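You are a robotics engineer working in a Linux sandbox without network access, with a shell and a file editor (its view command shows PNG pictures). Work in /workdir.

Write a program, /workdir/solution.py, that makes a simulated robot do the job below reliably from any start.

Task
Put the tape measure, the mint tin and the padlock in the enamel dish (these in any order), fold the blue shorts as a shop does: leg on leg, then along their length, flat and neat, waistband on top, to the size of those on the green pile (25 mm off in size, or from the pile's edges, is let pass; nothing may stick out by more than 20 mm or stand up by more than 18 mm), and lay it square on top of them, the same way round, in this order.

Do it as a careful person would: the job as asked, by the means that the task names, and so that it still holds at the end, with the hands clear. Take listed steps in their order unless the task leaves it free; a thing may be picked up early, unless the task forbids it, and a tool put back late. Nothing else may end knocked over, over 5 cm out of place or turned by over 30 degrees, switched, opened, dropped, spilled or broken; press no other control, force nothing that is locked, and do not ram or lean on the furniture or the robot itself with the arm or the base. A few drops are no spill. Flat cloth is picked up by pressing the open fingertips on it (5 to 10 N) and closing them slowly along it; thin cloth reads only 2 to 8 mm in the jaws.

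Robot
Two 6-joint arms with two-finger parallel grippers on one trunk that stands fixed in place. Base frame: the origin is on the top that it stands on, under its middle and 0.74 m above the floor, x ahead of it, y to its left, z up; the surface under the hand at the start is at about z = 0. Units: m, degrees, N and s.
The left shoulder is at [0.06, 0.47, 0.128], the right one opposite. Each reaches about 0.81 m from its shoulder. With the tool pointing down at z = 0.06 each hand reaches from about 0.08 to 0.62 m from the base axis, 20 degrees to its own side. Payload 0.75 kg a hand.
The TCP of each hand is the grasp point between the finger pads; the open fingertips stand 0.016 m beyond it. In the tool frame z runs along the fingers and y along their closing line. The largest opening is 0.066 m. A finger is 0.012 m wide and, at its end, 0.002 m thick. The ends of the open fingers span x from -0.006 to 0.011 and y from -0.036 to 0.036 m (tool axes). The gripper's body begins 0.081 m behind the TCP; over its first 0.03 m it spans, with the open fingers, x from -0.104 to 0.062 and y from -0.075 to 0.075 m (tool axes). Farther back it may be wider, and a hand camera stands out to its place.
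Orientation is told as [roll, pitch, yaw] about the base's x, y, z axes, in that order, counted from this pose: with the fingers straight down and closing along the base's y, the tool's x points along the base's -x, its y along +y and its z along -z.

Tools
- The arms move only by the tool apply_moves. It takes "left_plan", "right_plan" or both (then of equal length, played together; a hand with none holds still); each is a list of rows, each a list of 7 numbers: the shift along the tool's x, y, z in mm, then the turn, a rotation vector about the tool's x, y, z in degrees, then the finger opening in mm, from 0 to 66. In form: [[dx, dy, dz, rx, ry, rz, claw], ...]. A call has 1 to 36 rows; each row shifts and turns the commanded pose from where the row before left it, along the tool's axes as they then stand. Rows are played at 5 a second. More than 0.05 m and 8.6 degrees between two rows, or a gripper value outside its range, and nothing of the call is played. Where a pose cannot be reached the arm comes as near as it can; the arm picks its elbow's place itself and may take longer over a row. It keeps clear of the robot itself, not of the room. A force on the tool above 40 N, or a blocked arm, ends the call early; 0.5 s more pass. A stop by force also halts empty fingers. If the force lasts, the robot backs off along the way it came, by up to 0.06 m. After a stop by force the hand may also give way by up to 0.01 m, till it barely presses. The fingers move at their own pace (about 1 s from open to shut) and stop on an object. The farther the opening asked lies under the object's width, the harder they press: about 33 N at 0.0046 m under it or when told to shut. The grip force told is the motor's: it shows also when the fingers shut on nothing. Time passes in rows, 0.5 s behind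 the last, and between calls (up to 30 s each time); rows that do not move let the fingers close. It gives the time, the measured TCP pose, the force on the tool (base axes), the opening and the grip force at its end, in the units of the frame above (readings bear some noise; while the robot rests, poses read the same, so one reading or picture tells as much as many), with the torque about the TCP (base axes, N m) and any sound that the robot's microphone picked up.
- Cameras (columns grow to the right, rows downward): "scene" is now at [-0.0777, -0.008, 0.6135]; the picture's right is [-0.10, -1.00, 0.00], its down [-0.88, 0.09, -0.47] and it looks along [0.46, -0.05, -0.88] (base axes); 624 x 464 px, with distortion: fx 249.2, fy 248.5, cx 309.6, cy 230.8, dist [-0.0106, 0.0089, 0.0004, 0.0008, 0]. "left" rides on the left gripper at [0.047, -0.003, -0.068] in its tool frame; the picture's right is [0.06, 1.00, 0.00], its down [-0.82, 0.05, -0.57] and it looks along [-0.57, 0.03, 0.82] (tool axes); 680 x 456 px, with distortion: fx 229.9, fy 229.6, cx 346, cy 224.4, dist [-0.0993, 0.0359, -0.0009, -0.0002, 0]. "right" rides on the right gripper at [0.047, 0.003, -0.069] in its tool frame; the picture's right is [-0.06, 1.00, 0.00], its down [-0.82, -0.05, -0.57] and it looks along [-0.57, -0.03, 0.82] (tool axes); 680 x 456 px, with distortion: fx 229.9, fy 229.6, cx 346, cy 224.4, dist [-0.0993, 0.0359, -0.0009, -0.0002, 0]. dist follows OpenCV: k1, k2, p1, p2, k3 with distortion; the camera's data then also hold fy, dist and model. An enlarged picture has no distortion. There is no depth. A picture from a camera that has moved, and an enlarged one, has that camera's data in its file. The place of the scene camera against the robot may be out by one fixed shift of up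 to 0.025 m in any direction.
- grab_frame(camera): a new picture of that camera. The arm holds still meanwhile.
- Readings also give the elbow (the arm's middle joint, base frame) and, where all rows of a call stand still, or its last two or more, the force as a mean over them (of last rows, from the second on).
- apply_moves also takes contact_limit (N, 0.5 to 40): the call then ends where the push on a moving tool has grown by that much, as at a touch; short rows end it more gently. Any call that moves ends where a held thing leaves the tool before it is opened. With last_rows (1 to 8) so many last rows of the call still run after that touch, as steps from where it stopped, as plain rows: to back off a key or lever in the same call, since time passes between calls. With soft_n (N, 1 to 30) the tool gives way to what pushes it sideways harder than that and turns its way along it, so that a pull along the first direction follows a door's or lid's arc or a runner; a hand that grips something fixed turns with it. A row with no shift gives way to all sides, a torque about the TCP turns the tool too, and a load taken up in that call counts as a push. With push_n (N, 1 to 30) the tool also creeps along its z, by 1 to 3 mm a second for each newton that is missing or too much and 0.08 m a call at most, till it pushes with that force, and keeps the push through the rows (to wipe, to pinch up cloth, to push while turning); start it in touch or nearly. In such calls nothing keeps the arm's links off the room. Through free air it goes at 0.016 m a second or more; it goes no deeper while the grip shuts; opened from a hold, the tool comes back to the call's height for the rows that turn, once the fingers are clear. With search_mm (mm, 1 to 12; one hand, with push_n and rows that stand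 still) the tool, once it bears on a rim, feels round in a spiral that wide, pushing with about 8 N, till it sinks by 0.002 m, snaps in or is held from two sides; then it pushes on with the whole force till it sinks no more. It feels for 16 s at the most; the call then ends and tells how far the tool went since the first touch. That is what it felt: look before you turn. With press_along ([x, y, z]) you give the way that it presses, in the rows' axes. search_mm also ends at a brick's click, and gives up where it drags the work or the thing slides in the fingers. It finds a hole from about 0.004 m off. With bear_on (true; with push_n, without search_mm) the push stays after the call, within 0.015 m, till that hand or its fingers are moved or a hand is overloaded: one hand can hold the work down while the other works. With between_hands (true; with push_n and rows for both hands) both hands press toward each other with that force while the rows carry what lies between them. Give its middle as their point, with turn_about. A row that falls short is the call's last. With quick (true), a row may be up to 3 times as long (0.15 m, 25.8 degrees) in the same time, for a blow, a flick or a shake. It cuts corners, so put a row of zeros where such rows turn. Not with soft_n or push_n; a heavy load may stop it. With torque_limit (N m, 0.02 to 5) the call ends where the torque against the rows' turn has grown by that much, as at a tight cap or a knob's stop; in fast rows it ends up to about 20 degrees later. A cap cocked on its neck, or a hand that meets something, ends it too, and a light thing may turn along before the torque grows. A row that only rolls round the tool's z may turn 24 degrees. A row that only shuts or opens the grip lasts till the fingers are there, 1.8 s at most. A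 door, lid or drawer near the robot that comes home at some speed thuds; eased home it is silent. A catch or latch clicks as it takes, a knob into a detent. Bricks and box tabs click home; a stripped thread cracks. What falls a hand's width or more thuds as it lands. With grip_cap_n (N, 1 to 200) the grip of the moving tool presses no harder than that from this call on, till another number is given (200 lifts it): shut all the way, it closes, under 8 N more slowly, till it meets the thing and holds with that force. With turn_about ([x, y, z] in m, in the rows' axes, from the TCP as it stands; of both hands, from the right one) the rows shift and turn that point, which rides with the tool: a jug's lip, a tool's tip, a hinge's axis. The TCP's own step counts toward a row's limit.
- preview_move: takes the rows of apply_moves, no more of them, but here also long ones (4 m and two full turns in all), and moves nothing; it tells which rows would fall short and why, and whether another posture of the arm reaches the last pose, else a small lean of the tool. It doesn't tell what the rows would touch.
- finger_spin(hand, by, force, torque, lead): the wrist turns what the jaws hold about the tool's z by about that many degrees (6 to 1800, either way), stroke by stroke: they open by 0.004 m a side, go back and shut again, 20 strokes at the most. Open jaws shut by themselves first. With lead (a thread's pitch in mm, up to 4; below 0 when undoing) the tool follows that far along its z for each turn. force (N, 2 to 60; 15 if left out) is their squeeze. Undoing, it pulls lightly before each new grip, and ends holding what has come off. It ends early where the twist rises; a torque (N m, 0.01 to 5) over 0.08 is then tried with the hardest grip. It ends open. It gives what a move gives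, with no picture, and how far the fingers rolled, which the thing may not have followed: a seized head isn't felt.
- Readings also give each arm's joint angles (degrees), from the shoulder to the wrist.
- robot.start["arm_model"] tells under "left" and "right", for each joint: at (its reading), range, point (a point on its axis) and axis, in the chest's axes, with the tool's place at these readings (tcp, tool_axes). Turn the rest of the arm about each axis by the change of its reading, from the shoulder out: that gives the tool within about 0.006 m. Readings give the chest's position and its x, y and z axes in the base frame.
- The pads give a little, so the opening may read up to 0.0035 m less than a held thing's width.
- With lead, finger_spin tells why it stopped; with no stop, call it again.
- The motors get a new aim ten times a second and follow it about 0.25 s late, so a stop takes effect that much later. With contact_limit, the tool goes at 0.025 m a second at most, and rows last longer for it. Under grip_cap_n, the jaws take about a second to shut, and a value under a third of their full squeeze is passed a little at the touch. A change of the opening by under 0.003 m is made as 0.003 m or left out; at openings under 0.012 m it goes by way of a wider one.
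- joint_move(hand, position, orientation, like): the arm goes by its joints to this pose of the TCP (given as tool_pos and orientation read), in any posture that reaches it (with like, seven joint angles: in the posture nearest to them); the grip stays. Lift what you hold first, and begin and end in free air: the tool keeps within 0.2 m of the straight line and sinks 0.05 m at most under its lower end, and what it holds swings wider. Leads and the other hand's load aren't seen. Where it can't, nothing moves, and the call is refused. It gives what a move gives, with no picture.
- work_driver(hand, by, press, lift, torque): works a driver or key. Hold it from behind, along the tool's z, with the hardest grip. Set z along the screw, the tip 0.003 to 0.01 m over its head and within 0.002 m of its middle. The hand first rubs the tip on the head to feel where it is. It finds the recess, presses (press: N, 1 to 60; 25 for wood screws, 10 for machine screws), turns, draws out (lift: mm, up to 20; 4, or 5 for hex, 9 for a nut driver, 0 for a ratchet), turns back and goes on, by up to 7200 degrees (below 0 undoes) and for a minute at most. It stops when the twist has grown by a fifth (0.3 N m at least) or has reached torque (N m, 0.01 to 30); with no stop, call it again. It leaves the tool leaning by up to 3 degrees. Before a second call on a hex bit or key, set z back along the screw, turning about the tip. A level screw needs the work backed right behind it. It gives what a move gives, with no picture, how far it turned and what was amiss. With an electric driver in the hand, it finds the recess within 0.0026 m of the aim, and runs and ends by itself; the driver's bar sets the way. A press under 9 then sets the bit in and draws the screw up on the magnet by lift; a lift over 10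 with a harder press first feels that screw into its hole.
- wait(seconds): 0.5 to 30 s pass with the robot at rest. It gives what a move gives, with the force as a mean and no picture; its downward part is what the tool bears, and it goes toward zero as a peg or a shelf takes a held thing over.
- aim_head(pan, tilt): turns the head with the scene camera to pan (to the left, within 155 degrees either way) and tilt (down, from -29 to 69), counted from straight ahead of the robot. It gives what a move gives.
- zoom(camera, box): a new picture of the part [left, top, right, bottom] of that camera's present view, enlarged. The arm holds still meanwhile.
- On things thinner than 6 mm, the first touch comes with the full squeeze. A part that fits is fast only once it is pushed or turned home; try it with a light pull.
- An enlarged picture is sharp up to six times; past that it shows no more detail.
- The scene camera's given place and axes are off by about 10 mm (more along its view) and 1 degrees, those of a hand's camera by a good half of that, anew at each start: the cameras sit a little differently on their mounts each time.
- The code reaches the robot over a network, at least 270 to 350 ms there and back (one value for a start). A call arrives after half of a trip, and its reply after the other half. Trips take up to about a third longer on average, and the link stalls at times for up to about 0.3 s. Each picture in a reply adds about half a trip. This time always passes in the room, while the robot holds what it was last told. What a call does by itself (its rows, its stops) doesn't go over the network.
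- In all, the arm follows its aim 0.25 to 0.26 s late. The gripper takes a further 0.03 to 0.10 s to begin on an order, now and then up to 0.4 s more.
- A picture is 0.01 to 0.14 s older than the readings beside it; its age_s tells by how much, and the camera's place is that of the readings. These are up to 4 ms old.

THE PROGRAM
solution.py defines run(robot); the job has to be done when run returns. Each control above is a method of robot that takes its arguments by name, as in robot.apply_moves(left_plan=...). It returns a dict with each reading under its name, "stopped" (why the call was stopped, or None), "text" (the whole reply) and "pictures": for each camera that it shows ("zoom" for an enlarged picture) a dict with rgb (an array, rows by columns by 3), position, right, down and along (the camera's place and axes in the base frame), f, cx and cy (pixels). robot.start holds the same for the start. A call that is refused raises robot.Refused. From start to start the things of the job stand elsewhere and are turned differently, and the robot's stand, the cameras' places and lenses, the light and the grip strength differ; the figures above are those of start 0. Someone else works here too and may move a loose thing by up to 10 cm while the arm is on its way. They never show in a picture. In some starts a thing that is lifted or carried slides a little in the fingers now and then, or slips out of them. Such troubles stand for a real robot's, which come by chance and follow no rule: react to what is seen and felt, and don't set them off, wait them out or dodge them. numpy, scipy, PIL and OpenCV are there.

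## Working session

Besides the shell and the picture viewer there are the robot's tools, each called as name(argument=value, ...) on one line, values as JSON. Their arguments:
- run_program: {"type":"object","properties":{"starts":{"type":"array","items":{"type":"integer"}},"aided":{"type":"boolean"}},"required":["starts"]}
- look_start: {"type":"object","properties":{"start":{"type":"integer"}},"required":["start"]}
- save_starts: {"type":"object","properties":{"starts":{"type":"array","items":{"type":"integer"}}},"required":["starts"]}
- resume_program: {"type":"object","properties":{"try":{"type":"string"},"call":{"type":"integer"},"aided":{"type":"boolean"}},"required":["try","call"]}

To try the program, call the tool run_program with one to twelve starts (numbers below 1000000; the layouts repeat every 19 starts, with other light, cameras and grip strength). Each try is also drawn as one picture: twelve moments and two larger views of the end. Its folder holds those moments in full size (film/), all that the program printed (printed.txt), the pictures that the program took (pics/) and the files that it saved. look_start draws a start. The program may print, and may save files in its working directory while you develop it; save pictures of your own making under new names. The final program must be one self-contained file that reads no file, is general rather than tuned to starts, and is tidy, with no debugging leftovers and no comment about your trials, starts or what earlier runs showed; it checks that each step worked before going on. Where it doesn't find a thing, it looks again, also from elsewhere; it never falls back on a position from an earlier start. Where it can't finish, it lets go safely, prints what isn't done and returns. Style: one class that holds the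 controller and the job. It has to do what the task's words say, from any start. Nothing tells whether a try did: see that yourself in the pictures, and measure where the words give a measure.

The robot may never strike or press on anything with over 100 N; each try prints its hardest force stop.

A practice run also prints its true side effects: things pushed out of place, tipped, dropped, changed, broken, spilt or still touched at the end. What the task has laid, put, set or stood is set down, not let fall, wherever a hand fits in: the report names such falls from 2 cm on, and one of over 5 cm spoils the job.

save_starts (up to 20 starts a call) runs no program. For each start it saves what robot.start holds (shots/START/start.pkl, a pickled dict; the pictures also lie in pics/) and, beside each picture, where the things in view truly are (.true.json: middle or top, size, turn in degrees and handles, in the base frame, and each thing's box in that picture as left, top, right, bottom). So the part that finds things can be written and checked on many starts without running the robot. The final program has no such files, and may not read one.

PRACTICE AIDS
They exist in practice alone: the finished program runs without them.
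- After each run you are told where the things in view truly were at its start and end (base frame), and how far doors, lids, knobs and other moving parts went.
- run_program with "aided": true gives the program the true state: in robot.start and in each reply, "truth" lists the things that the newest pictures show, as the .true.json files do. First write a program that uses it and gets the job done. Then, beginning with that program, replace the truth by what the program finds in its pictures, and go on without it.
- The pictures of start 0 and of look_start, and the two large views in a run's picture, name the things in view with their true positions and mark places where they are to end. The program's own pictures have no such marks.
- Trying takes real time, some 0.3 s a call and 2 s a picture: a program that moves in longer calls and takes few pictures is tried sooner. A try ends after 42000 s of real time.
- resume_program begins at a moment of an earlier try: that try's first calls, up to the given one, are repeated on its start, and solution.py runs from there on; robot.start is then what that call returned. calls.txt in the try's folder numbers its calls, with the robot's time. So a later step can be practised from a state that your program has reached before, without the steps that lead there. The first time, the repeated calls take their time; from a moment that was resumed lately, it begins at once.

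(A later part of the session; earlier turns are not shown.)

```bash
cd /workdir; cat src/10_head.py; cat src/40_cloth.py
```

```text
"""Put three small things in the dish, then spread, fold and stack the blue shorts."""
from collections import namedtuple
from itertools import product

import cv2
import numpy as np
from scipy import ndimage
from scipy.optimize import least_squares
from scipy.spatial import cKDTree
from scipy.spatial.transform import Rotation as Rot

HANDS = ("left", "right")
SIDE = {"left": 1, "right": -1}
SHOULDER = {h: np.array([0.06, 0.47 * SIDE[h], 0.128]) for h in HANDS}
UPPER_ARM, FOREARM, WRIST, FARTHEST = 0.3058, 0.300, 0.200, 0.783
FINGERS_DOWN = np.diag([-1.0, 1.0, -1.0])
TIP = 0.016
UP = np.array([0.0, 0.0, 1.0])
ROW_S = 0.2
# The part of the table that the camera's own post hides.
POST = [(0.06, 0.05, 0), (0.06, -0.05, 0), (-0.14, -0.10, 0), (-0.14, 0.10, 0)]
REST_POSTURE = {"left": [-49, -20, 0, 110, 0, 92, -80], "right": [-11, -19, 0, 97, 0, 103, -42]}

# Colour, size (across the grip, along it, height) and corner radius.
DISH_SIZE, DISH_FLOOR = (0.160, 0.125, 0.025), 0.004
LOOKS = {
    "padlock": ("yellow", (0.036, 0.032, 0.016), 0.003),
    "mint tin": ("mint", (0.036, 0.058, 0.018), 0.005),
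    "tape measure": ("yellow", (0.046, 0.046, 0.020), 0.012),
    "dish": ("red", DISH_SIZE, 0.025),
}
# Places in the dish: along it, across it, and the direction of the grip.
SLOTS = {"padlock": (-0.016, -0.027, 90), "mint tin": (0.041, 0.0, 0), "tape measure": (-0.030, 0.024, 0)}

# Outlines of the shorts, counted from the middle of the waist: along the legs, and to the left.
LENGTH = 0.48
SIDE_SEAM = np.array([(0, 0.187), (0.045, 0.187), (0.085, 0.212), (0.16, 0.244), (0.22, 0.263),
                      (0.278, 0.278), (0.36, 0.293), (LENGTH, 0.308)])
INSEAM = np.array([(LENGTH, 0.05), (0.29, 0)])
LEG_ON_LEG = np.vstack([SIDE_SEAM, INSEAM, (0, 0)])
FLAT = np.vstack([LEG_ON_LEG[:-1], LEG_ON_LEG[-3::-1] * (1, -1)])
FOLDED_LENGTH = 0.278
FOLDED = np.array([(0, 0), (0, 0.193), (0.045, 0.193), (0.083, 0.212), (0.088, 0.315), (0.22, 0.298),
                   (FOLDED_LENGTH, 0.280), (FOLDED_LENGTH, 0)])
# Where the side seams of hip and leg are smoothed on the folded shorts, and where their fold is pressed.
SEAMS = [(0.13, 0.285), (0.18, 0.28), (0.19, 0.253), (0.115, 0.226), (0.035, 0.187)]
CREASE = [(0.228, 0.21), (0.228, 0.14), (0.228, 0.075), (0.213, 0.031), (0.243, 0.036)]
# The top of the pile, and the highest that flat shorts reach on it.
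PILE_TOP, NEAT_TOP = 0.032, 0.070
EDGE_STEP = 0.004
# Where the side seam is held for the first fold, and how far apart that is.
BELOW_WAIST, ABOVE_HEM, SEAM_SPAN = 0.026, 0.045, 0.422
# Where the second fold lies, counted from the waist.
FOLD_AT = 0.253
# How far beside an edge the outer finger comes down, and how little the inner one moves while they close.
MARGIN, INNER_TRAVEL = 0.015, 0.006
# The pile's middle, and how far from there its weight rests.
PILE_MIDDLE, PILE_SPREAD = np.array([0.133, 0.149]), 0.122
# The stretches of its right and left side that can be pushed, each with the bearing square to it.
PILE_SIDES = [((0.055, 0), (0.211, 0), 90), ((0.230, 0.297), (0.125, 0.310), -97)]
# Places of the pile: clear of the spread shorts, and within reach of both hands.
PILE_ASIDE, PILE_AT_HAND = (np.array([0.245, 0.430]), 0), (np.array([0.186, 0.198]), -10)
# The way of the second fold onto the pile, hems first: short of its end, and above the pile.
LANDING = [[(0.256, 0.29)], [(0.256, 0.22), (0.186, 0.15)], [(0.078, 0.09), (0.015, 0.045)]]
# How far each hand leans inward meanwhile, so that the pinched edge does not curl up.
FOLD_LEAN = {"left": 55, "right": 20}
# Where the hands end when they lay the shorts out.
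NEAR, WAIST_AT, SPREAD_LANE, FOLDING_LANE = 0.135, 0.122, 0.04, 0.09
# The way that the waist faces when the shorts are laid across the table.
ACROSS = -105
# The pull that stretches them, how fast each newton of it parts the hands, and the widest hold.
TENSION, CREEP, WIDEST = 7, 0.0056, 0.56

# So many two-handed rounds are tried before the shorts are shaken out by one hand, and so many steps in all.
PATIENCE, ROUNDS = 6, 45

# What the jaws read at the least on one layer of cloth, on a hem, on both legs and on the waistband's end.
ONE_LAYER, HEM, BOTH_LEGS, WAISTBAND = 0.0003, 0.0012, 0.0028, 0.0032

# Where to pinch, the hand's turn, its opening, the side of the fingers on which the cloth lies (0 for both),
# and how much cloth it has to catch.
Grip = namedtuple("Grip", "point yaw opening side least", defaults=[54, 0, ONE_LAYER])
# Where to push the pile, the bearing square to its side there, how far off that bearing, and how far.
Push = namedtuple("Push", "spot square skew length")
# How far the shorts reach beyond the pile's four edges and beyond its hems, and how much farther left
# their right edge lies at the fold than at the waist.
Lie = namedtuple("Lie", "near right far left hem skew")


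class Unfinished(Exception):
    """A step of the job cannot be completed."""


class Setback(Exception):
    """A move with the cloth went wrong, and it has to be looked at again."""


def unit(v):
    v = np.asarray(v, float)
    return v / max(np.linalg.norm(v), 1e-12)


def heading(degrees):
    return np.array([np.cos(np.radians(degrees)), np.sin(np.radians(degrees))])


def bearing(v):
    return np.degrees(np.arctan2(v[1], v[0]))


def wrap(degrees, period=360):
    return (degrees + period / 2) % period - period / 2


def turned(points, degrees):
    c, s = heading(degrees)
    return np.asarray(points, float) @ np.array([[c, s], [-s, c]])


def at(xy, z):
    return np.array([xy[0], xy[1], z], float)


def tool_axes(yaw, lean=0.0, toward=0.0):
    """Fingers down and turned by yaw, then leaned so that they point toward a bearing."""
    axis = at(heading(toward - 90), 0)
    turn = Rot.from_rotvec(np.radians(lean) * axis) * Rot.from_euler("z", yaw, degrees=True)
    return turn.as_matrix() @ FINGERS_DOWN


def project(pic, points):
    local = (np.reshape(points, (-1, 3)) - pic["position"]) @ pic["axes"].T
    flat = local[:, :2] / np.maximum(local[:, 2:], 1e-3)
    r2 = np.minimum((flat ** 2).sum(1, keepdims=True), 9)
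    return flat * (1 + pic["dist"][0] * r2 + pic["dist"][1] * r2 ** 2) * pic["focal"] + pic["centre"]


def on_plane(pic, pixels, z=0.0):
    """Where the rays through these pixels meet the level z."""
    bent = flat = (np.reshape(pixels, (-1, 2)) - pic["centre"]) / pic["focal"]
    for _ in range(6):
        r2 = (flat ** 2).sum(1, keepdims=True)
        flat = bent / (1 + pic["dist"][0] * r2 + pic["dist"][1] * r2 ** 2)
    rays = np.c_[flat, np.ones(len(flat))] @ pic["axes"]
    return (pic["position"] + rays * ((z - pic["position"][2]) / rays[:, 2])[:, None])[:, :2]


def colour_mask(rgb, colour):
    """Pixels of a colour, in a picture that is balanced so that the table is white."""
    r, g, b = np.moveaxis(rgb + 0.02, -1, 0)
    rules = {
        "blue": lambda: (b > 1.33 * r) & (b > 1.12 * g),
        "pale blue": lambda: (b > 1.14 * r) & (b > 1.08 * g) & (g - r < 0.92 * (b - g)) & (b > 0.2),
        "red": lambda: (r > 1.7 * g) & (g < 1.45 * b),
        "yellow": lambda: (r > 1.9 * b) & (g > 1.5 * b) & (r > g),
        "mint": lambda: (g > 1.35 * r) & (g > 0.97 * b) & (b > r),
        "olive": lambda: (g > 1.15 * b) & (g > 0.96 * r) & (r > 1.05 * b),
    }
    return cv2.morphologyEx(rules[colour]().astype(np.uint8), cv2.MORPH_OPEN, np.ones((3, 3)))


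def outlines(mask):
    """Outer contours of a mask, the largest first."""
    found = cv2.findContours(mask, cv2.RETR_EXTERNAL, cv2.CHAIN_APPROX_NONE)[0]
    return [c[:, 0] for c in sorted(found, key=cv2.contourArea, reverse=True) if len(c) > 12]


def area(points):
    return cv2.contourArea(np.float32(points))


def centroid(outline):
    moments = cv2.moments(np.float32(outline) * 1000)
    return np.array([moments["m10"], moments["m01"]]) / max(moments["m00"], 1) / 1000


def depth_in(outline, point):
    """How far a point lies inside an outline; negative outside it."""
    return cv2.pointPolygonTest(np.float32(outline), (float(point[0]), float(point[1])), True)


def distance(a, b):
    return np.linalg.norm(np.subtract(a, b), axis=-1)


def placed(points, place):
    """Points of a thing's own frame in the base frame; place is its origin and turn."""
    return place[0] + turned(points, place[1])


def within(points, place):
    return turned(np.subtract(points, place[0]), -place[1])


def resampled(outline):
    """An outline as evenly spaced points, counterclockwise."""
    closed = np.vstack([outline, outline[:1]])
    run = np.r_[0, np.cumsum(distance(closed[1:], closed[:-1]))]
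    points = np.array([np.interp(np.arange(0, run[-1], EDGE_STEP), run, c) for c in closed.T]).T
    return points if cv2.contourArea(np.float32(points), True) > 0 else points[::-1]


def inward(edge, span):
    """For each point of an edge, the direction into the shape."""
    chord = np.roll(edge, -span, 0) - np.roll(edge, span, 0)
    return turned(chord / np.maximum(distance(chord, 0), 1e-9)[:, None], 90)


def fit_shape(edge, shape):
    """The place of a shape that suits an edge best, and the widest gaps that remain."""
    model = resampled(shape)
    model_tree, edge_tree = cKDTree(model), cKDTree(edge)
    fits = []
    for yaw in (-30, 0, 30):
        place = centroid(edge) - turned(centroid(model), yaw), yaw
        for _ in range(16):
            (out, nearest), (back, seen) = model_tree.query(within(edge, place)), edge_tree.query(placed(model, place))
            gaps, own, real = np.r_[out, back], np.r_[model[nearest], model], np.r_[edge, edge[seen]]
            weight = 1 / (0.005 + gaps)
            own_mean, real_mean = weight @ own / weight.sum(), weight @ real / weight.sum()
            m = (own - own_mean).T * weight @ (real - real_mean)
            yaw = bearing((m[0, 0] + m[1, 1], m[0, 1] - m[1, 0]))
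            place = real_mean - turned(own_mean, yaw), yaw
        fits.append((gaps.mean(), place, np.percentile(gaps, 97)))
    return min(fits, key=lambda fit: fit[0])[1:]


def pushed(place, push, part=1):
    """The place of the pile after a part of a push, which takes it along an arc."""
    length, way = part * push.length, push.square + push.skew
    turn = np.degrees(length * (push.spot - PILE_MIDDLE) @ heading(way - 90) / PILE_SPREAD ** 2)
    middle = PILE_MIDDLE + length * np.sinc(turn / 360) * heading(way + turn / 2)
    return placed(middle - turned(PILE_MIDDLE, turn), place), place[1] + turn


def centred(place):
    """A place of the pile as the x and y of its middle, and its turn."""
    return np.r_[placed(PILE_MIDDLE, place), place[1]]


def mismatch(place, goal, tolerance):
    """How far apart two places of the pile are, in tolerances of x, y and turn."""
    return np.linalg.norm((centred(place) - centred(goal)) / tolerance)
    # ---- Handling cloth ----

    def holds(self, hand, least=ONE_LAYER):
        return self.claw[hand] == 0 and self.width(hand) > least

    def tip(self, hand):
        point, axes = self.aim[hand]
        return point + TIP * axes[:, 2]

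    def felt_tip(self, hand):
        point, axes = self.pose(hand)
        return point + TIP * axes[:, 2]

    def floor(self, point):
        """The height of what the cloth lies on at a point."""
        return PILE_TOP if depth_in(placed(FOLDED, self.pile), point) > -0.008 else 0.0

    @staticmethod
    def past_post(hand, point):
        """Whether an arm gets past the camera's post to a point."""
        across = -SIDE[hand] * point[1]
        return point[0] > max(0.08 + 0.28 * across, 0.03 + 0.7 * across) and distance(point, 0) > 0.11

    def can_pinch(self, hand, point):
        """Whether a point is within reach, on the table and clear of the dish and the robot."""
        return (distance(point, SHOULDER[hand][:2]) < 0.74 and 0.05 < point[0] < self.far_edge - 0.02
                and min(distance(point, SHOULDER[h][:2]) for h in HANDS) > 0.15
                and self.past_post(hand, point) and self.inset(point, self.dish) < -0.03)

    def bend(self, hand, point, axes):
        """How far the wrist is bent downward, in radians."""
        twist, bend = self.joints(hand, point, axes)[3:5]
        return bend * np.cos(twist)

    def strain(self, hand, point, axes):
        """Zero if the arm reaches a pose with its wrist neither straight enough to flip nor at its stop."""
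        swing, _, _, twist, bend, _ = self.joints(hand, point, axes)
        sidelong = abs(wrap(np.degrees(swing) - self.outward(hand, point))) / 60
        stretched = 40 * (0.002 - self.slack(hand, point, axes))
        return max(0, stretched, 0.3 - bend * np.cos(twist), bend - 2.05, sidelong - 1)

    def reaching(self, hand, tip, axes, lean=0):
        """The pose with the fingertips at a point, leaned outward from these axes as nearly as wanted."""
        out = self.outward(hand, tip)
        tip = tip - max(distance(tip[:2], SHOULDER[hand][:2]) - FARTHEST, 0) * at(heading(out), 0)
        leans = sorted(range(0, 126, 3), key=lambda a: abs(a - lean))
        turns = [tool_axes(0, a, out) @ FINGERS_DOWN @ axes for a in leans]
        poses = [(tip - TIP * turn[:, 2], turn) for turn in turns]
        return min(poses, key=lambda pose: (self.bend(hand, *pose) < 0.13, self.strain(hand, *pose)))

    def level_pinch(self, hand, tip, yaw, pitch=0, roll=0):
        """The pose nearest to this yaw and pitch that puts both fingertips down about a point."""
        out = self.outward(hand, tip)
        for turn in out + np.linspace(1, 0, 16) * np.clip(wrap(yaw - out), -135, 135):
            for slant in sorted(range(0, 49, 3), key=lambda a: abs(a - pitch)):
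                axes = self.pitched(turn, slant, roll * (1 - slant / 48))
                if not self.strain(hand, tip - TIP * axes[:, 2], axes):
                    return tip - TIP * axes[:, 2], axes
        return self.reaching(hand, tip, tool_axes(out), 48)

    def yaw(self, hand):
        """The turn of a hand about the vertical, apart from its lean."""
        quaternion = Rot.from_matrix(self.aim[hand][1] @ FINGERS_DOWN).as_quat()
        return wrap(2 * bearing(quaternion[[3, 2]]))

    @staticmethod
    def lean_apart(tips):
        """The lean that keeps the grippers' bodies clear of each other."""
        return min(220 * (0.32 - distance(*tips)), 39) if len(tips) == 2 else 0

    def holding_at(self, stop):
        """The leg that takes the hands to {hand: (fingertip point, yaw)}."""
        lean = self.lean_apart([tip for tip, _ in stop.values()])
        return {h: (*self.reaching(h, np.array(tip), tool_axes(yaw), lean), None) for h, (tip, yaw) in stop.items()}

    def carry(self, *legs, speed=0.22, **options):
        """Move with the cloth in hand, and make sure that it still is."""
        hands = [h for h in HANDS if h in legs[-1]]
        self.move(*[leg | {"speed": speed} for leg in legs], **options)
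        if not all(self.holds(h) for h in hands):
            raise Setback("the cloth slipped")
        if any(distance(self.aim[h][0], legs[-1][h][0]) > 0.03 for h in hands):
< truncated lines 326-746 >
...s expected")
        inset = {h: held[h][1] - within(ends[h], place)[1] - 0.010 for h in HANDS}
        goals = taut({h: at(goals[h] - (0, inset[h]), z) for h, z in zip(HANDS, (0.014, 0.022))})
        self.carry(short_of(0.9, 0.8), short_of(0.3, 0.3), short_of(0.04, 0.08), speed=0.16)
        self.release(goals, {"left": 95, "right": 85})
        self.park(*HANDS)

    def dab(self, tip, yaw, roll, openings, force):
        """Press the left fingertips on the stacked shorts; if they open meanwhile, the inner one stays in its place."""
        point, axes = self.level_pinch("left", tip, yaw, roll=roll)
        self.move(*self.leaving(["left"]), {"left": (point + 0.06 * UP, axes, openings[0])},
                  {"left": (point, None, None), "speed": 0.14})
        opened = point + np.ptp(openings) / 2000 * axes[:, 1], None, openings[1]
        self.move({"left": (None, None, None), "rows": 2}, {"left": opened, "rows": 5},
                  push_n=force, press_along=(-UP @ axes).tolist())
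        self.aim["left"] = self.pose("left")[0], axes

    def smooth(self):
        """Turn out the side seams on top of the pile, and press the fold flat."""
        out = self.pile[1] + 100
        for spot in placed(SEAMS, self.pile):
            self.dab(at(spot - 0.045 * heading(out), PILE_TOP + 0.014), out - 90, -5, (0, 66), 3)
        for spot in placed(CREASE, self.pile):
            self.dab(at(spot, PILE_TOP + 0.020), self.pile[1], 0, (24, 24), 11)
        self.park("left")

    def push_pile(self, push):
        """Slide the pile with both fingertips against the side of its lowest pair; False if they cannot get there."""
        def behind(part, gap, z):
            place = pushed(self.pile, push, part)
            axes = self.pitched(place[1] + push.square + 180, -22)
            tip = at(placed(push.spot - gap * heading(push.square), place), z)
            return {"left": (tip - TIP * axes[:, 2], axes, 66), "speed": 0.1}

        for gap in (0.025, 0.05):
            down = self.move(behind(0, gap + 0.01, 0.12) | {"speed": 0.24}, behind(0, gap, 0.008))
            if down and self.felt_tip("left")[2] < 0.019:
                parts = np.linspace(0, 1, 2 + int(push.length / 0.06))
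                done = self.move(*[behind(part, 0, 0.012) for part in parts], behind(1, 0.035, 0.03))
                self.pile = pushed(self.pile, push, 1 if done else 0.5)
                self.park("left")
                return True
        self.park("left")
        return False

    def trespass(self, place):
        """How far the pile would reach over the table's edges, onto the left arm's foot or into the shorts' lane."""
        x, y = placed(FOLDED, place).T
        return np.max([0 * x, x - self.far_edge, y - 0.77, np.minimum(0.18 - x, y - 0.35), 0.145 - y])

    def plan_push(self, goal, tolerance):
        """The first of the one or two pushes that bring the pile nearest to a place."""
        lengths = np.arange(0.015, 0.32, 0.012)
        pushes = [Push(spot, square, skew, length) for first, last, square in PILE_SIDES
                  for spot, skew, length in product(np.linspace(first, last, 9), (-6, 0, 6), lengths)]
        after, before = [pushed(self.pile, push) for push in pushes], [pushed(goal, push, -1) for push in pushes]
        reached = np.array([centred(place) for place in after]) / tolerance
        direct = distance(reached, centred(goal) / tolerance)
        gap, second = cKDTree([centred(place) / tolerance for place in before]).query(reached)
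        risk = np.array([6 * push.length ** 2 for push in pushes])
        cost = risk + np.minimum(direct, gap + 0.5 + risk[second])
        return pushes[np.argmin(cost + [100 * self.trespass(place) for place in after])]

    def slide_pile(self, goal, tolerance):
        """Push the pile until it lies near enough to a place."""
        for pushes in range(12):
            self.find_pile()
            if mismatch(self.pile, goal, tolerance) < min(1.1 + 0.15 * pushes, 1.7):
                return
            self.push_pile(self.plan_push(goal, tolerance))
        raise Unfinished("the pile could not be slid to its place")

    def side_lane(self):
        """How far to the right the shorts can lie beside the dish."""
        xs, ys = np.arange(0.1, 0.6, 0.01), np.arange(-0.19, 0, 0.005)
        return next((y for y in ys if max(self.inset((x, y), self.dish) for x in xs) < -0.05), 0)

    def folding_pose(self, hand, tip, yaw):
        """The pose that takes a hand's end of the fold to a point, leaned inward as far as its wrist allows."""
        tip = tip + UP * max(self.aim[hand][0][2] - self.pose(hand)[0][2] - 0.004, 0)
        poses = [self.reaching(hand, tip, tool_axes(yaw, lean, yaw - 90 * SIDE[hand]))
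                 for lean in range(FOLD_LEAN[hand], -1, -5)]
        return min(poses, key=lambda pose: self.strain(hand, *pose))

    def fold_across(self, edge, place):
        """Lift the shorts by the line of the second fold, so that they hang doubled, and lay them on the pile."""
        waist, hip = (self.side_points(edge, place, along)[0] for along in (0.04, 0.23))
        place = waist, bearing(hip - waist)
        own = within(edge, place)
        place = placed((np.median(own[(own[:, 0] < 0.03) & (abs(own[:, 1] - 0.09) < 0.06), 0]), 0), place), place[1]
        # A slant of the fold swings the hem's corner in or out, to the pile's width.
        slant = np.clip(0.3 * (0.320 - within(edge, place)[:, 1].max()), -0.005, 0.006)
        along = {h: FOLD_AT + SIDE[h] * slant for h in HANDS}
        right, left = self.side_points(edge, place, along["right"])[0], self.side_points(edge, place, along["left"])[1]
        depth = np.clip(distance(left, right) - 0.25, 0.030, 0.045)
        self.take({"left": self.edge_grip("left", left, place[1] - 90, depth, 0, BOTH_LEGS),
                   "right": self.edge_grip("right", right, place[1] + 90, 0.022, 0)}, edge, thickness=0.005)
        held = {h: np.array([along[h], within(self.felt_tip(h)[:2], place)[1]]) for h in HANDS}

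        def tips(spot, short, z):
            return {h: at(placed(held[h] - (short, 0), spot), z) for h in HANDS}

        def leg(spot, short, z):
            return {h: (*self.folding_pose(h, tip, spot[1]), None) for h, tip in tips(spot, short, z).items()}

        shift, turn = np.array([0.002, 0.005]), 0.0
        for leeway in (1.0, 1.15, 1.3, np.inf):
            self.carry(leg(place, 0.02, 0.15), leg(place, 0.09, 0.33), speed=0.18)
            place = placed(shift + PILE_MIDDLE - turned(PILE_MIDDLE, turn), self.pile), self.pile[1] + turn
            for route in LANDING:
                self.carry(*[leg(place, short, PILE_TOP + z) for short, z in route], speed=0.15)
            self.settle(tips(place, -0.005, PILE_TOP + 0.020))
            near, right, _, left, hem, skew = self.overhang()
            behind, aside = max(near + 0.003, hem - 0.008), right - left - 0.005
            fault = max(abs(behind) / 0.014, abs(aside) / 0.016, abs(right + left) / 0.021,
                        (abs(skew) - min(right, 0)) / 0.022)
            if not leeway < fault < 4:
                break
            shift = np.clip(shift + (0.5 * behind, 0.4 * aside), -0.035, 0.035)
            turn = np.clip(turn - 150 * skew, -6, 6)
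        ends = tips(place, -0.005, PILE_TOP + 0.020)
        ends["right"] += 0.009 * UP
        self.stroke_out(ends, {h: place[1] + 90 * SIDE[h] for h in HANDS})
        self.park(*HANDS)

    def overhang(self):
        """How the shorts lie on the pile, as the scene camera sees it."""
        pic = self.look(at(placed(PILE_MIDDLE, self.pile), PILE_TOP), 0.23, 0.25)
        shapes = outlines(colour_mask(pic["rgb"], "blue"))
        if not shapes:
            raise Setback("the shorts are not on the pile")
        low, high = (within(on_plane(pic, shapes[0], PILE_TOP + z), self.pile) for z in (0.006, 0.016))
        waist, fold = (low[abs(low[:, 0] - along) < 0.02, 1].min(initial=0.2) for along in (0.045, 0.215))
        hem = 0.080 - low[low[:, 1] > 0.25, 0].min(initial=0.2)
        return Lie(*-low.min(0), *high.max(0) - FOLDED.max(0), hem, fold - waist)

    def left_overhang(self):
        """How far the hems reach beyond the pile's left corner, behind which the scene camera cannot see."""
        self.step("left", at(placed((0.01, 0.32), self.pile), 0.16), tool_axes(self.pile[1]), 66)
        window = [at(placed(point, self.pile), z) for point in product((0.03, 0.28), (0.25, 0.38)) for z in (0, 0.05)]
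        pic = self.enlarged("left", self.frame("left"), window)
        self.park("left")
        reach = []
        for colour in ("blue", "olive"):
            points = within(on_plane(pic, np.argwhere(colour_mask(pic["rgb"], colour))[:, ::-1], 0.02), self.pile)
            reach.append(points[distance(points, (0.13, 0.30)) < 0.10, 1].max(initial=0))
        return reach[0] - reach[1] if all(reach) else self.overhang().left

    def skyline(self, pic):
        """The top of the shorts over the pile's foot, in a level picture of the pile's right side."""
        side = placed(np.outer(np.arange(-0.09, 0.37, 0.004), (1, 0)), self.pile)
        heights = np.arange(-0.05, 0.13, 0.0005)
        pixels = project(pic, [at(point, z) for point in side for z in heights]).reshape(len(side), -1, 2)
        rgb = cv2.remap(pic["rgb"], np.float32(pixels), None, cv2.INTER_LINEAR, borderMode=cv2.BORDER_REPLICATE)
        shapes = outlines(colour_mask(rgb, "pale blue"))
        if not shapes or area(shapes[0]) < 500:
            raise Setback("the shorts do not show on the pile")
        level, along = shapes[0].T
        stretch = np.arange(*np.percentile(along, (20, 70)).astype(int))
        feet = np.argmax(ndimage.median_filter(rgb[stretch].mean(2), (9, 1)) < 0.45, axis=1)
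        return np.max(heights[level] - np.polyval(np.polyfit(stretch, heights[feet], 1), along))

    def stack_height(self):
        """How high the shorts reach on the pile, seen by the right hand's camera from that same height."""
        tip, axes = at(placed((PILE_MIDDLE[0], -0.32), self.pile), 0.018), self.pitched(self.pile[1] + 90, 27)
        point = tip - TIP * axes[:, 2]
        self.move({"right": (at(point, 0.12), axes, 66)}, {"right": (point, None, None)})
        self.settle({"right": tip})
        window = [at(placed((along, 0), self.pile), z) for along in (-0.10, 0.38) for z in (-0.07, 0.17)]
        pic = self.enlarged("right", self.frame("right"), window)
        self.park("right")
        return self.skyline(pic)

    def lies_square(self, leeway=0.0):
        """Whether the shorts keep to the pile's edges and size."""
        near, right, far, left, hem, skew = self.overhang()
        # The waistband lies above the level on which it is measured, and so looks short.
        out = max(near + 0.005, right, far, left, hem - 0.003)
        off = np.abs([near, right, far, left, near + far, right + left, abs(skew) - min(right, 0)]).max()
        return out < 0.020 + leeway and off < 0.025 + leeway

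    def stack(self):
        """Fold the shorts, which should lie leg on leg, onto the pile, and make sure that they are neat."""
        edge = self.survey()
        place, misfit = fit_shape(edge, LEG_ON_LEG)
        if misfit > 0.045:
            self.last_hold, self.patience = None, 0
            raise Setback("they do not lie leg on leg")
        # The pile stays near the x of its home, and leaves room for a finger beside the shorts.
        least = min(centred(self.home)[0] - 0.18, 0.22), self.side_points(edge, place, FOLD_AT)[1, 1] + 0.095
        self.slide_pile((np.maximum(PILE_AT_HAND[0], least), PILE_AT_HAND[1]), (0.04, 0.014, 9))
        edge = self.survey()
        self.patience = 0
        self.fold_across(edge, fit_shape(edge, LEG_ON_LEG)[0])
        for _ in range(2):
            self.smooth()
            if not self.lies_square():
                raise Setback("they do not lie square on the pile")
            left = self.left_overhang()
            excess = max(self.stack_height() - NEAT_TOP, left - 0.018, -0.024 - left)
            if excess < self.allowance:
                if excess > 0:
                    print(f"The shorts still seem to be {1000 * excess:.0f} mm out of true on the pile.")
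                return
        self.allowance = 2 * self.allowance + 0.002
        raise Setback("they do not lie neatly on the pile")

    def advance(self):
        """Look at the shorts and do the next thing that they need; True once they lie neatly on the pile."""
        if self.last_hold == "side":
            self.stack()
            return True
        self.find_pile()
        cleared = (placed(FOLDED, self.pile)[:, 1].min() > PILE_ASIDE[0][1] - 0.045
                   or self.push_pile(self.plan_push(PILE_ASIDE, (0.08, 0.02, 12))))
        edge = self.survey()
        place, misfit = fit_shape(edge, FLAT)
        nearly_flat = area(edge) > 0.84 * area(FLAT) and misfit < 0.11
        front = self.front_sign(edge, place) if nearly_flat else np.inf
        ends = misfit < 0.035 and front > self.front_mark and self.seam_ends(edge, place[1], -1)
        if not cleared or self.setbacks > 2:
            self.setbacks = 0
            self.shake_out(edge)
        elif ends and self.past_post("left", ends["left"]):
            self.last_hold = "side"
            self.fold_legs(edge, place, ends)
        else:
            self.spread(edge, nearly_flat, turn_over=front <= self.front_mark)
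            if self.last_hold == "across":
                self.front_mark = 0.95 * front
        return False

    def stack_shorts(self):
        """Work on the shorts until they lie neatly on the pile, and slide the pile back to where it stood."""
        self.find_pile()
        self.home = self.pile
        try:
            for _ in range(ROUNDS):
                try:
                    if self.advance():
                        return
                    self.setbacks = 0
                except Setback as setback:
                    print(f"Looking at the shorts again: {setback}.")
                    self.setbacks += 1
                    self.let_go()
            raise Unfinished("the shorts did not come out neat")
        finally:
            self.let_go()
            self.slide_pile(self.home, (0.024, 0.024, 13))

    def check_pile(self):
        if not self.lies_square(leeway=0.008):
            raise Unfinished("the shorts have shifted on the pile")

    def run(self):
        steps = {"the things put in the dish": self.fill_dish, "the shorts folded and on the pile": self.stack_shorts,
                 "the last look at the pile": self.check_pile, "the last look at the dish": self.check_dish}
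        try:
            self.calibrate()
            for name, step in list(steps.items()):
                step()
                del steps[name]
        except (Unfinished, Setback, self.robot.Refused) as problem:
            self.let_go()
            print(f"Not done: {', '.join(steps)} ({problem}).")
```

```bash
cd /workdir; sed -n 60,290p src/40_cloth.py
```

```text
    def yaw(self, hand):
        """The turn of a hand about the vertical, apart from its lean."""
        quaternion = Rot.from_matrix(self.aim[hand][1] @ FINGERS_DOWN).as_quat()
        return wrap(2 * bearing(quaternion[[3, 2]]))

    @staticmethod
    def lean_apart(tips):
        """The lean that keeps the grippers' bodies clear of each other."""
        return min(220 * (0.32 - distance(*tips)), 39) if len(tips) == 2 else 0

    def holding_at(self, stop):
        """The leg that takes the hands to {hand: (fingertip point, yaw)}."""
        lean = self.lean_apart([tip for tip, _ in stop.values()])
        return {h: (*self.reaching(h, np.array(tip), tool_axes(yaw), lean), None) for h, (tip, yaw) in stop.items()}

    def carry(self, *legs, speed=0.22, **options):
        """Move with the cloth in hand, and make sure that it still is."""
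        hands = [h for h in HANDS if h in legs[-1]]
        self.move(*[leg | {"speed": speed} for leg in legs], **options)
        if not all(self.holds(h) for h in hands):
            raise Setback("the cloth slipped")
        if any(distance(self.aim[h][0], legs[-1][h][0]) > 0.03 for h in hands):
            raise Setback(self.reading["stopped"] or "an arm fell short")

    def follow_push(self, hand, way):
        """Bring the aim up to date after the hand has crept along a direction."""
        point = self.pose(hand)[0]
        lead = self.aim[hand][0] - point
        self.aim[hand] = (point + np.clip(lead + (0.004 - lead @ way) * way, -0.011, 0.011), self.aim[hand][1])

    def edge_grip(self, hand, point, deep, depth, yaw, least=ONE_LAYER):
        """A grip that takes in an edge to a depth; deep is the bearing into the cloth."""
        yaw, opening = yaw + wrap(deep + 90 - yaw, 180), MARGIN + depth + INNER_TRAVEL
        middle = point + (opening / 2 - MARGIN) * heading(deep)
        return Grip(middle, yaw, 1000 * opening, np.sign(wrap(deep - yaw)), least)

    def pinch(self, grips, thickness=0.004, pitch=0):
        """Press the open fingertips on the cloth at {hand: grip} and shut them."""
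        poses = {}
        for hand, (point, yaw, _, side, _) in grips.items():
            tip = at(point - 0.002 * heading(self.outward(hand, point)), self.floor(point) + thickness)
            poses[hand] = self.level_pinch(hand, tip, yaw, pitch, -7 * side)
        above = {h: (point + 0.05 * UP - 0.034 * axes[:, 2], axes, grips[h].opening)
                 for h, (point, axes) in poses.items()}
        down = {h: (point, None, None) for h, (point, _) in poses.items()}
        if not self.move(*self.leaving(grips), above | {"speed": 0.24}, down | {"speed": 0.14}):
            raise Setback("the way to the cloth was blocked")
        press = unit(sum(-UP @ axes for _, axes in poses.values()))
        together = all(-UP @ axes @ press > 0.96 for _, axes in poses.values())
        for hands in [list(grips)] if together else [[h] for h in grips]:
            press = unit(sum(-UP @ poses[h][1] for h in hands))
            shift = {h: np.sign(grips[h].side) * (grips[h].opening / 2000 - INNER_TRAVEL) for h in hands}
            shut = {h: (poses[h][0] + shift[h] * at(poses[h][1][:, 1], 0), None, 0) for h in hands}
            if self.move({h: (None, None, None) for h in hands} | {"rows": 2},
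                         shut | {"rows": 3 if grips[hands[0]].side else 1}, push_n=7, press_along=press.tolist()):
                for hand in hands:
                    self.follow_push(hand, poses[hand][1] @ press)
            else:
                self.move({h: (None, None, 0) for h in hands})

    def take(self, grips, edge, **how):
        """Pinch the cloth; a hand that catches too little tries again, wider and farther inside the outline."""
        steps = 0.006 * heading(np.arange(0, 360, 15)).T
        for _ in range(3):
            self.pinch(grips, **how)
            # The jaws tell the layers apart only once they are off the table.
            counted = [h for h in grips if grips[h].least > ONE_LAYER and self.holds(h)]
            if counted:
                self.move({h: (self.aim[h][0] + 0.045 * UP, None, None) for h in counted} | {"speed": 0.08})
            grips = {h: grip._replace(point=max(grip.point + steps, key=lambda p: depth_in(edge, p)),
                                      opening=min(grip.opening + 12, 66), side=1.5 * grip.side, least=0.88 * grip.least)
                     for h, grip in grips.items() if not self.holds(h, grip.least)}
            if not grips:
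                return
        self.park(*HANDS)
        raise Setback("the fingers caught too little cloth")

    def settle(self, tips, speed=0.08):
        """Take the fingertips to {hand: point}, aiming off by as much as they trail now."""
        goals = {h: tip + self.aim[h][0] - self.pose(h)[0] for h, tip in tips.items()}
        self.move({h: (*self.reaching(h, goal, self.aim[h][1]), None) for h, goal in goals.items()} | {"speed": speed})

    def stroke_out(self, tips, ways):
        """Let go of the cloth at {hand: point} and stroke its edge out along {hand: bearing}."""
        self.move({h: (None, None, 16) for h in tips})
        self.settle({h: tip + at(0.048 * heading(ways[h]), 0) for h, tip in tips.items()})

    def release(self, tips, ways):
        self.settle(tips)
        self.stroke_out(tips, ways)

    def let_go(self):
        """Clear the hands away; cloth that may hang from one is first laid between the dish and the pile."""
        spreading = self.last_hold != "side"
        holding = [h for h in HANDS
                   if self.holds(h) and (self.tip(h)[2] > 0.14 or spreading and self.tip(h)[0] > 0.3)][:1]
        self.park(*[h for h in HANDS if h not in holding])
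        for hand in holding:
            route = [(0.37, 0.06, 0.65), (0.43, 0.0, 0.42), (0.38, 0.0, 0.24), (0.20, 0.04, 0.04)]
            stops = [(at(self.tip(hand), max(self.tip(hand)[2], 0.4)), self.yaw(hand))]
            stops += [((x, y * SIDE[hand] - 0.01, z), -70 * SIDE[hand]) for x, y, z in route]
            self.move(*[self.holding_at({hand: stop}) for stop in stops])
            self.last_hold, self.laid, self.patience = "any", [], PATIENCE
            self.park(hand)

    # ---- Seeing cloth ----

    def edge_in(self, pic, whole=False):
        """The outline of the largest blue patch, or of all, taken to lie on the table and over the pile."""
        edges, pile = [], placed(FOLDED, self.pile)
        mask = cv2.fillPoly(colour_mask(pic["rgb"], "blue"), [np.int32(project(pic, POST))], 0)
        for shape in outlines(mask)[:3 if whole else 1]:
            points = on_plane(pic, shape, 0.005)
            for z in np.linspace(0, PILE_TOP, 7)[1:]:
                raised = on_plane(pic, shape, z + 0.005)
                borne = np.array([depth_in(pile, p) > 1.3 * (z - PILE_TOP) - 0.015 for p in raised])
                points[borne] = raised[borne]
            if area(shape) > 400:
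                edges.append(resampled(ndimage.gaussian_filter1d(points, 1.2, axis=0, mode="wrap")))
        return np.vstack(edges) if edges else None

    def survey(self, whole=False):
        """The outline of the blue shorts."""
        for _ in range(2):
            edge = self.edge_in(self.frame("scene"), whole)
            if edge is not None:
                low, high = edge.min(0) - 0.04, edge.max(0) + 0.04
                middle = (low + high) / 2
                edge = self.edge_in(self.look(at(middle, self.floor(middle)), *(high - low) / 2), whole)
            if edge is not None:
                return edge
            self.let_go()
        raise Unfinished("the blue shorts were not found")

    def find_pile(self):
        """Find the pile; while the shorts hide its shape, it keeps its last place."""
        self.pile = (self.pile_in(self.look((0.37, 0.44, 0), 0.25, 0.39)) or self.pile_in(self.frame("scene"))
                     or self.pile)
        if self.pile is None:
            raise Unfinished("the green pile was not found")

    def pile_in(self, pic):
        """The place of the pile in a picture: bare, partly covered, or with the folded shorts on it."""
        table = [(0.08, 0, 0), (self.far_edge + 0.05, 0, 0), (self.far_edge + 0.05, 0.86, 0), (0.08, 0.86, 0)]
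        table = cv2.fillPoly(np.zeros(pic["rgb"].shape[:2], np.uint8), [np.int32(project(pic, table))], 1)
        olive, blue = (colour_mask(pic["rgb"], colour) & table for colour in ("olive", "blue"))
        views = [(olive, cv2.dilate(blue, np.ones((13, 13))), PILE_TOP - 0.008, 0.3)]
        if self.pile:
            views.append((olive | blue, 0 * blue, PILE_TOP + 0.016, 0.85))
        for mask, hidden, top, least in views:
            for shape in outlines(cv2.morphologyEx(mask, cv2.MORPH_CLOSE, np.ones((7, 7))))[:1]:
                if least < area(on_plane(pic, shape, top)) / area(FOLDED) < 1.3:
                    place, misfit = self.fit_pile(pic, shape, hidden, top)
                    if misfit < 0.012:
                        return place
        return None

    def fit_pile(self, pic, shape, hidden, top):
        """The place of the pile that suits the rims of its silhouette, as far as they show, and the misfit."""
        ways, outline = heading(np.arange(0, 360, 10)), on_plane(pic, shape, top / 2)
        columns, rows = shape[(outline @ ways).argmax(0)].T
        ways = ways[:, hidden[rows, columns] == 0]
        if ways.shape[1] < 15:
            return None, np.inf
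        reach = np.minimum(*[(on_plane(pic, shape, z) @ ways).max(0) for z in (0, top)]) + 0.006
        fits = [least_squares(lambda p: (placed(FOLDED, (p[:2], p[2])) @ ways).max(0) - reach, [*origin, yaw],
                              loss="soft_l1", f_scale=0.003, x_scale=[0.01, 0.01, 3])
                for origin, yaw in filter(None, (self.pile, fit_shape(resampled(outline), FOLDED)[0]))]
        best = min(fits, key=lambda fit: fit.cost)
        return (best.x[:2], best.x[2]), abs(best.fun).mean()

    @staticmethod
    def stitching(pic, edge, deep):
        """How clearly the waistband's two rows of stitches run beside each point of an edge."""
        shade = np.log(cv2.GaussianBlur(pic["raw"]["rgb"].astype(np.float32).mean(2), (0, 0), 0.9) + 5)
        strip = np.array([[(a, b) for b in np.arange(-0.021, 0.022, 0.0015)] for a in np.arange(0, 0.070, 0.001)])
        best = np.zeros(len(edge))
        for turn in (-14, -7, 0, 7, 14):
            across = turned(deep, turn)
            grid = edge[:, None, None] + np.einsum("abk,nkj->nabj", strip, np.stack([across, turned(across, 90)], 1))
            pixels = project(pic, np.insert(grid, 2, 0.005, axis=3))
            tone = ndimage.map_coordinates(shade, pixels.T[::-1], order=1, mode="nearest").reshape(grid.shape[:3])
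            tone = ndimage.uniform_filter1d(tone, 5, axis=2)
            before, after = np.roll(tone, 3, 1), np.roll(tone, -3, 1)
            groove = np.clip(np.minimum(before, after) - tone, -0.01, 0.04)
            groove[ndimage.maximum_filter1d(abs(before - after), 7, axis=1) > 0.22] = -0.01
            line = ndimage.maximum_filter1d(groove, 3, axis=1).mean(2)
            line -= np.maximum(np.median(line[:, 8:64], axis=1), 0)[:, None]
            second = ndimage.maximum_filter1d(line, 13, axis=1)
            best = np.maximum(best, np.minimum(line[:, 9:26], second[:, 39:56]).max(1))
        return best

    def stitching_along(self, edge):
        """Look closely for stitches along all of an edge."""
        score, deep, unseen = np.zeros(len(edge)), inward(edge, 5), np.ones(len(edge), bool)
        while unseen.sum() > 12:
            rest = edge[unseen]
            first = rest[np.argmax(rest[:, 1])]
            part = unseen & (abs(edge - first) < (0.26, 0.26)).all(1)
            covered = np.vstack([edge[part], edge[part] + 0.06 * deep[part]])
            low, high = covered.min(0) - 0.02, covered.max(0) + 0.02
            score[part] = self.stitching(self.look(at((low + high) / 2, 0), *(high - low) / 2), edge[part], deep[part])
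            unseen &= ~part
        return score

    def find_waistband(self, edge):
        """The two ends of the straight stretch of the outline along which the waistband runs."""
        size = len(edge)
        total = np.cumsum(np.tile(np.minimum(self.stitching_along(edge), 0.016) - 0.007, 2))
        merit, first, count = max((total[i + n] - total[i], i, n) for i in range(size) for n in range(10, 100))
        if merit < 0.15:
            return None
        edge = np.roll(edge, size // 2 - first - count // 2, 0)
        seed = edge[size // 2 - count // 2:][:count]
        own = within(edge, (seed.mean(0), bearing(seed[count // 2:].mean(0) - seed[:count // 2].mean(0))))
        stretches = ndimage.label(abs(own[:, 1]) < 0.04)[0]
        straight = stretches == stretches[size // 2]
        return [edge[straight][np.argmax(own[straight] @ (end, -1))] for end in (-1, 1)]

    def front_sign(self, edge, place):
        """How clearly the spread shorts show their front, whose waistband lies short of the back's."""
        own = within(edge, place)
        middle = edge[(own[:, 0] < 0.1) & (abs(own[:, 1]) < 0.09)]
        if not len(middle):
            return np.inf
        deep = np.tile(heading(place[1]), (len(middle), 1))
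        pic = self.look(at(placed((0.08, 0), place), 0), 0.16, 0.22)
        return max(np.median(self.stitching(pic, middle + short * deep, deep))
                   for short in np.arange(0.014, 0.05, 0.008))
```

```bash
cd /workdir; sed -n 290,490p src/40_cloth.py; ls runs/059_start242 runs/059_start242/film; ls runs/059_start242/pics | wc -l; cat runs/059_start242/printed.txt; tail -5 runs/059_start242/calls.txt
```

```text
    # ---- Spreading ----

    def abreast(self, x, z, span, lane=SPREAD_LANE):
        return self.holding_at({h: ((x, lane + SIDE[h] * span / 2, z), -90 * SIDE[h]) for h in HANDS})

    def span(self):
        return distance(*map(self.tip, HANDS))

    def stretch(self, *legs):
        """Carry the cloth while the hands creep apart until it is taut."""
        turns = [(h, leg[h][1]) for leg in legs for h in HANDS]
        apart = unit(sum(SIDE[h] * axes[1] for h, axes in turns))
        self.carry(*legs, push_n=TENSION, press_along=apart.tolist())
        for hand in HANDS:
            self.follow_push(hand, self.aim[hand][1] @ apart)

    def hang(self):
        """Raise both hands and part them until the cloth is taut; gives how far it hangs down."""
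        x, z = 0.40, 0.52
        rise = {h: (at(self.tip(h), 0.14), self.yaw(h)) for h in HANDS}
        self.carry(self.holding_at(rise), self.abreast(x, z, self.span()))
        for gain in (0.055, 0.10, 0.14, 0.14):
            before = self.span()
            gain = min(gain, WIDEST - before)
            if gain > 0.03:
                self.stretch(self.abreast(x, z, before) | {"rows": gain / (CREEP * TENSION * ROW_S)})
            if self.span() < before + 0.75 * gain:
                break
        pic, drops = self.frame("scene"), np.arange(0, LENGTH - 0.012, 0.005)
        across = SPREAD_LANE + np.linspace(-0.4, 0.4, 21) * self.span()
        pixels = project(pic, [(x, y, z - drop) for y in across for drop in drops])
        blue = ndimage.map_coordinates(colour_mask(pic["rgb"], "blue"), pixels.T[::-1], order=0)
        return drops[blue.reshape(len(across), -1).any(0)].max(initial=0.2)

    def lay_out(self, drop):
        """Sweep the hanging cloth onto the table, drawing it toward the robot."""
        span, near = self.span(), np.clip(0.54 - drop, NEAR, 0.18)
        far = min(0.61, near + drop + 0.16)
        route = [(far, drop + 0.03), (far - 0.05, drop - 0.01), (far - 0.13, drop - 0.04), (near + 0.09, 0.10)]
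        lane, last_span = max(SPREAD_LANE, self.side_lane() + span / 2), min(span, 0.52)
        self.carry(*[self.abreast(x, z, span, lane) for x, z in route],
                   self.abreast(near, 0.015, last_span, min(lane, 0.30 - last_span / 2)))

    def lay_across(self):
        """Lay the shorts with the waist to the right, so that the hands take it the other way round next."""
        route = [((0.46, 0.26), 0.50, 45), ((0.45, 0.25), 0.42, 40), ((0.39, 0.10), 0.22, 10),
                 ((0.345, -0.07), 0.04, ACROSS + 90)]
        half = self.span() / 2
        self.carry(*[self.holding_at({"left": (at(middle + half * heading(line), z), -135),
                                      "right": (at(middle - half * heading(line), z), line)})
                     for middle, z, line in route])

    def lay_flat(self):
        """Lower the shorts by the waist behind the table and draw them over its edge, which opens the legs."""
        span, lane, edge = self.span(), FOLDING_LANE, self.far_edge
        self.carry(self.abreast(0.68, 0.50, span - 0.02, 0), self.abreast(edge + 0.10, 0.30, span - 0.02, 0),
                   self.abreast(edge + 0.06, 0.07, span - 0.01, lane))
        route = [(edge - 0.05, 0.04), (edge - 0.16, 0.10), (0.32, 0.18)]
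        self.stretch(*[self.abreast(x, z, span, lane) for x, z in route])
        span, near = self.span(), WAIST_AT + 0.03
        self.carry(self.abreast(near + 0.08, 0.11, span, lane), self.abreast(near, 0.025, span - 0.012, lane))
        self.release({h: at(self.tip(h), 0.008) for h in HANDS}, {h: 165 * SIDE[h] for h in HANDS})
        # A finger may have got inside the waistband, which drops off it only when slack.
        self.step("left", self.aim["left"][0] + (0, -0.05, 0.07))

    def share_out(self, points):
        """Two points as a grip for each hand, facing each other; None if the hands cannot take them."""
        for left, right in sorted([points, points[::-1]], key=lambda pair: pair[1][1]):
            if self.can_pinch("left", left) and self.can_pinch("right", right) and unit(left - right)[1] > -0.3:
                return {"left": Grip(left, bearing(right - left)), "right": Grip(right, bearing(left - right))}
        return None

    def end_grips(self, ends):
        """Grips across both ends of a run of the outline, or as near to them as the hands reach."""
        along, length = bearing(ends[1] - ends[0]), distance(*ends)
        for first, last in sorted(product(np.arange(0.02, 0.2, 0.03), repeat=2), key=sum):
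            grips = self.share_out(placed([(first, 0), (length - last, 0)], (ends[0], along)))
            if grips and length - first - last > 0.11:
                return {h: self.edge_grip(h, grip.point, along + 90, 0.028, grip.yaw) for h, grip in grips.items()}
        return None

    def corner_grips(self, edge):
        """Grips on the two far corners if they lie abreast, as the ends of a creased waistband do."""
        corners = np.array([edge[np.argmax(edge @ heading(turn))] - 0.04 * heading(turn) for turn in (25, -25)])
        along, across = abs(corners[0] - corners[1])
        return along < 0.06 and across > 0.145 and self.share_out(corners)

    def times_held(self, point):
        """In how many rounds in a row the part of the cloth that lies at a point has been held."""
        gap, times = min([(distance(point, spot), times) for spot, times in self.laid], default=(0, 0))
        return times if gap < 0.22 else 0

    def wide_grips(self, edge, band):
        """Grips far apart: on the legs if the waistband shows, else on the far tip and a fresh end, or across."""
        spots, deep = edge[::3], inward(edge, 8)[::3]
        inside = spots + deep * (0.03 + 0.016 * np.maximum(-deep[:, :1], 0))
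        apart = distance(spots[:, None], spots)
        if band:
            bonus = distance(spots[:, None], np.linspace(*band)).min(1)
            merit = apart + 1.2 * (bonus[:, None] + bonus) - 0.25 * (apart < 0.29)
        elif self.last_hold:
            merit = apart + 4 * spots[:, :1] - 0.3 * np.array([self.times_held(p) > 1 for p in inside])
        else:
            merit = (spots @ heading(75))[:, None] + spots @ heading(-75)
        reached = np.array([any(self.can_pinch(h, p) for h in HANDS) and depth_in(edge, p) > 0.018 for p in inside])
        pairs = sorted(np.argwhere(reached[:, None] & reached & (apart > 0.17)), key=lambda pair: -merit[tuple(pair)])
        return next(filter(None, (self.share_out(inside[pair]) for pair in pairs)), None)

    def shake_out(self, edge):
        """Lift the shorts by their top layer with one hand, so that folds fall open, and lay them in the middle."""
        spots = [(h, p) for h in HANDS for depth in (0.03, 0.07) for p in (edge + depth * inward(edge, 8))[::4]
                 if self.can_pinch(h, p)]
        if not spots:
            raise Unfinished("the blue shorts are out of reach")
        merit = [3 * depth_in(edge, point) - distance(point, SHOULDER[hand][:2]) / 4 for hand, point in spots]
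        hand, point = spots[np.argmax(merit + self.chance.uniform(0, 0.08, len(spots)))]
        self.take({hand: Grip(point, self.outward(hand, point))}, edge, thickness=0.012)
        self.carry(self.holding_at({hand: (at(point, 0.3), self.yaw(hand))}))
        self.let_go()

    def choose_hold(self, edge, nearly_flat):
        """The best hold that the shorts offer, and its grips."""
        across = self.last_hold == "across"
        if nearly_flat or across or self.last_hold == "waist":
            band = [edge[np.argmax(edge @ heading((ACROSS if across else 180) + turn))] for turn in (-31, 31)]
        else:
            band = area(edge) > 0.27 * area(FLAT) and self.find_waistband(edge)
        if nearly_flat or across or band and (band[1] - band[0])[1] > 0.26:
            grips = self.end_grips(band)
        else:
            pleated = self.last_hold == "legs" and area(edge) > 0.55 * area(FLAT)
            grips = (pleated or not band and self.last_hold == "any") and self.corner_grips(edge)
        if grips:
            return "waist", grips
        return "legs" if band else "any", self.patience > 0 and self.wide_grips(edge, band)

    def spread(self, edge, nearly_flat, turn_over):
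        """One round of taking a better hold, letting the shorts hang out and laying them down.

        A hold by both legs leaves the waistband flat at the far side, and a hold by its ends lays all flat.
        """
        hold, grips = self.choose_hold(edge, nearly_flat)
        if not grips or self.patience < -3:
            return self.shake_out(edge)
        times = {h: 1 + self.times_held(grips[h].point) for h in HANDS}
        self.last_hold, self.laid, self.patience = None, [], self.patience - 1
        self.take(grips, edge, pitch=self.lean_apart([grip.point for grip in grips.values()]),
                  thickness=0.004 if hold == "waist" else 0.010)
        drop = self.hang()
        if not (hold == "waist" and 0.27 < self.span() < 0.41 and drop > 0.42):
            self.lay_out(drop)
            self.laid = [(self.tip(h)[:2], times[h]) for h in HANDS]
        elif turn_over:
            self.lay_across()
            hold = "across"
        else:
            self.lay_flat()
        self.park(*HANDS)
        self.last_hold = hold

    # ---- Folding and stacking ----

    @staticmethod
    def sides_at(edge, place, along):
        """How far to the right and to the left the cloth reaches, this far from the waist."""
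        own = within(edge, place)
        across = own[abs(own[:, 0] - along) < 0.008, 1]
        if not len(across):
            raise Setback("the shorts do not lie as expected")
        return across.min(), across.max()

    def side_points(self, edge, place, along):
        """The points of the right and the left edge, this far from the waist."""
        return placed([(along, across) for across in self.sides_at(edge, place, along)], place)

    def seam_ends(self, edge, yaw, side):
        """Where the hands take one side of the shorts: at the waistband, and a little above the hem."""
        waist, hem = (edge[np.argmax(edge @ heading(yaw + side * way))] for way in (150, 50))
        own = within(edge, (hem, yaw))
        above = abs(own[:, 0] + ABOVE_HEM) < 0.008
        if not above.any():
            raise Setback("the shorts do not lie as expected")
        return {"left": waist + BELOW_WAIST * heading(yaw), "right": edge[above][np.argmax(side * own[above, 1])]}

    def fold_legs(self, edge, place, ends):
        """Lift the right half, draw the shorts to the right by it, and lay it over onto the left half."""
        self.take({h: self.edge_grip(h, ends[h], place[1] + 90, 0.021, 0, least)
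                   for h, least in zip(HANDS, (WAISTBAND, HEM))}, edge)
        held = {h: within(self.felt_tip(h)[:2], place) for h in HANDS}
        aside, span = (np.array([WAIST_AT, self.side_lane()]), -12), max(self.span(), SEAM_SPAN) + 0.012

        def taut(tips):
            # A slack seam would flop over and end up folded back.
            return tips | {"right": tips["left"] + span * unit(tips["right"] - tips["left"])}

        def leg(tips, lean=0, pitch=0):
            tips = taut(tips)
            return {"left": (*self.reaching("left", tips["left"], tool_axes(0, pitch, 180), lean), None),
                    "right": (*self.reaching("right", tips["right"], tool_axes(0)), None)}

runs/059_start242:
calls.txt
film
film.png
pics
printed.txt
solution.py

runs/059_start242/film:
00_0s.png
01_39s.png
02_88s.png
03_134s.png
04_202s.png
05_279s.png
06_454s.png
07_515s.png
08_581s.png
09_646s.png
10_726s.png
11_887s.png
296
Looking at the shorts again: they do not lie neatly on the pile.
Looking at the shorts again: they do not lie leg on leg.
464 884.7 s zoom
465 885.1 s zoom
466 885.5 s zoom
467 886.0 s zoom
468 886.4 s zoom
```

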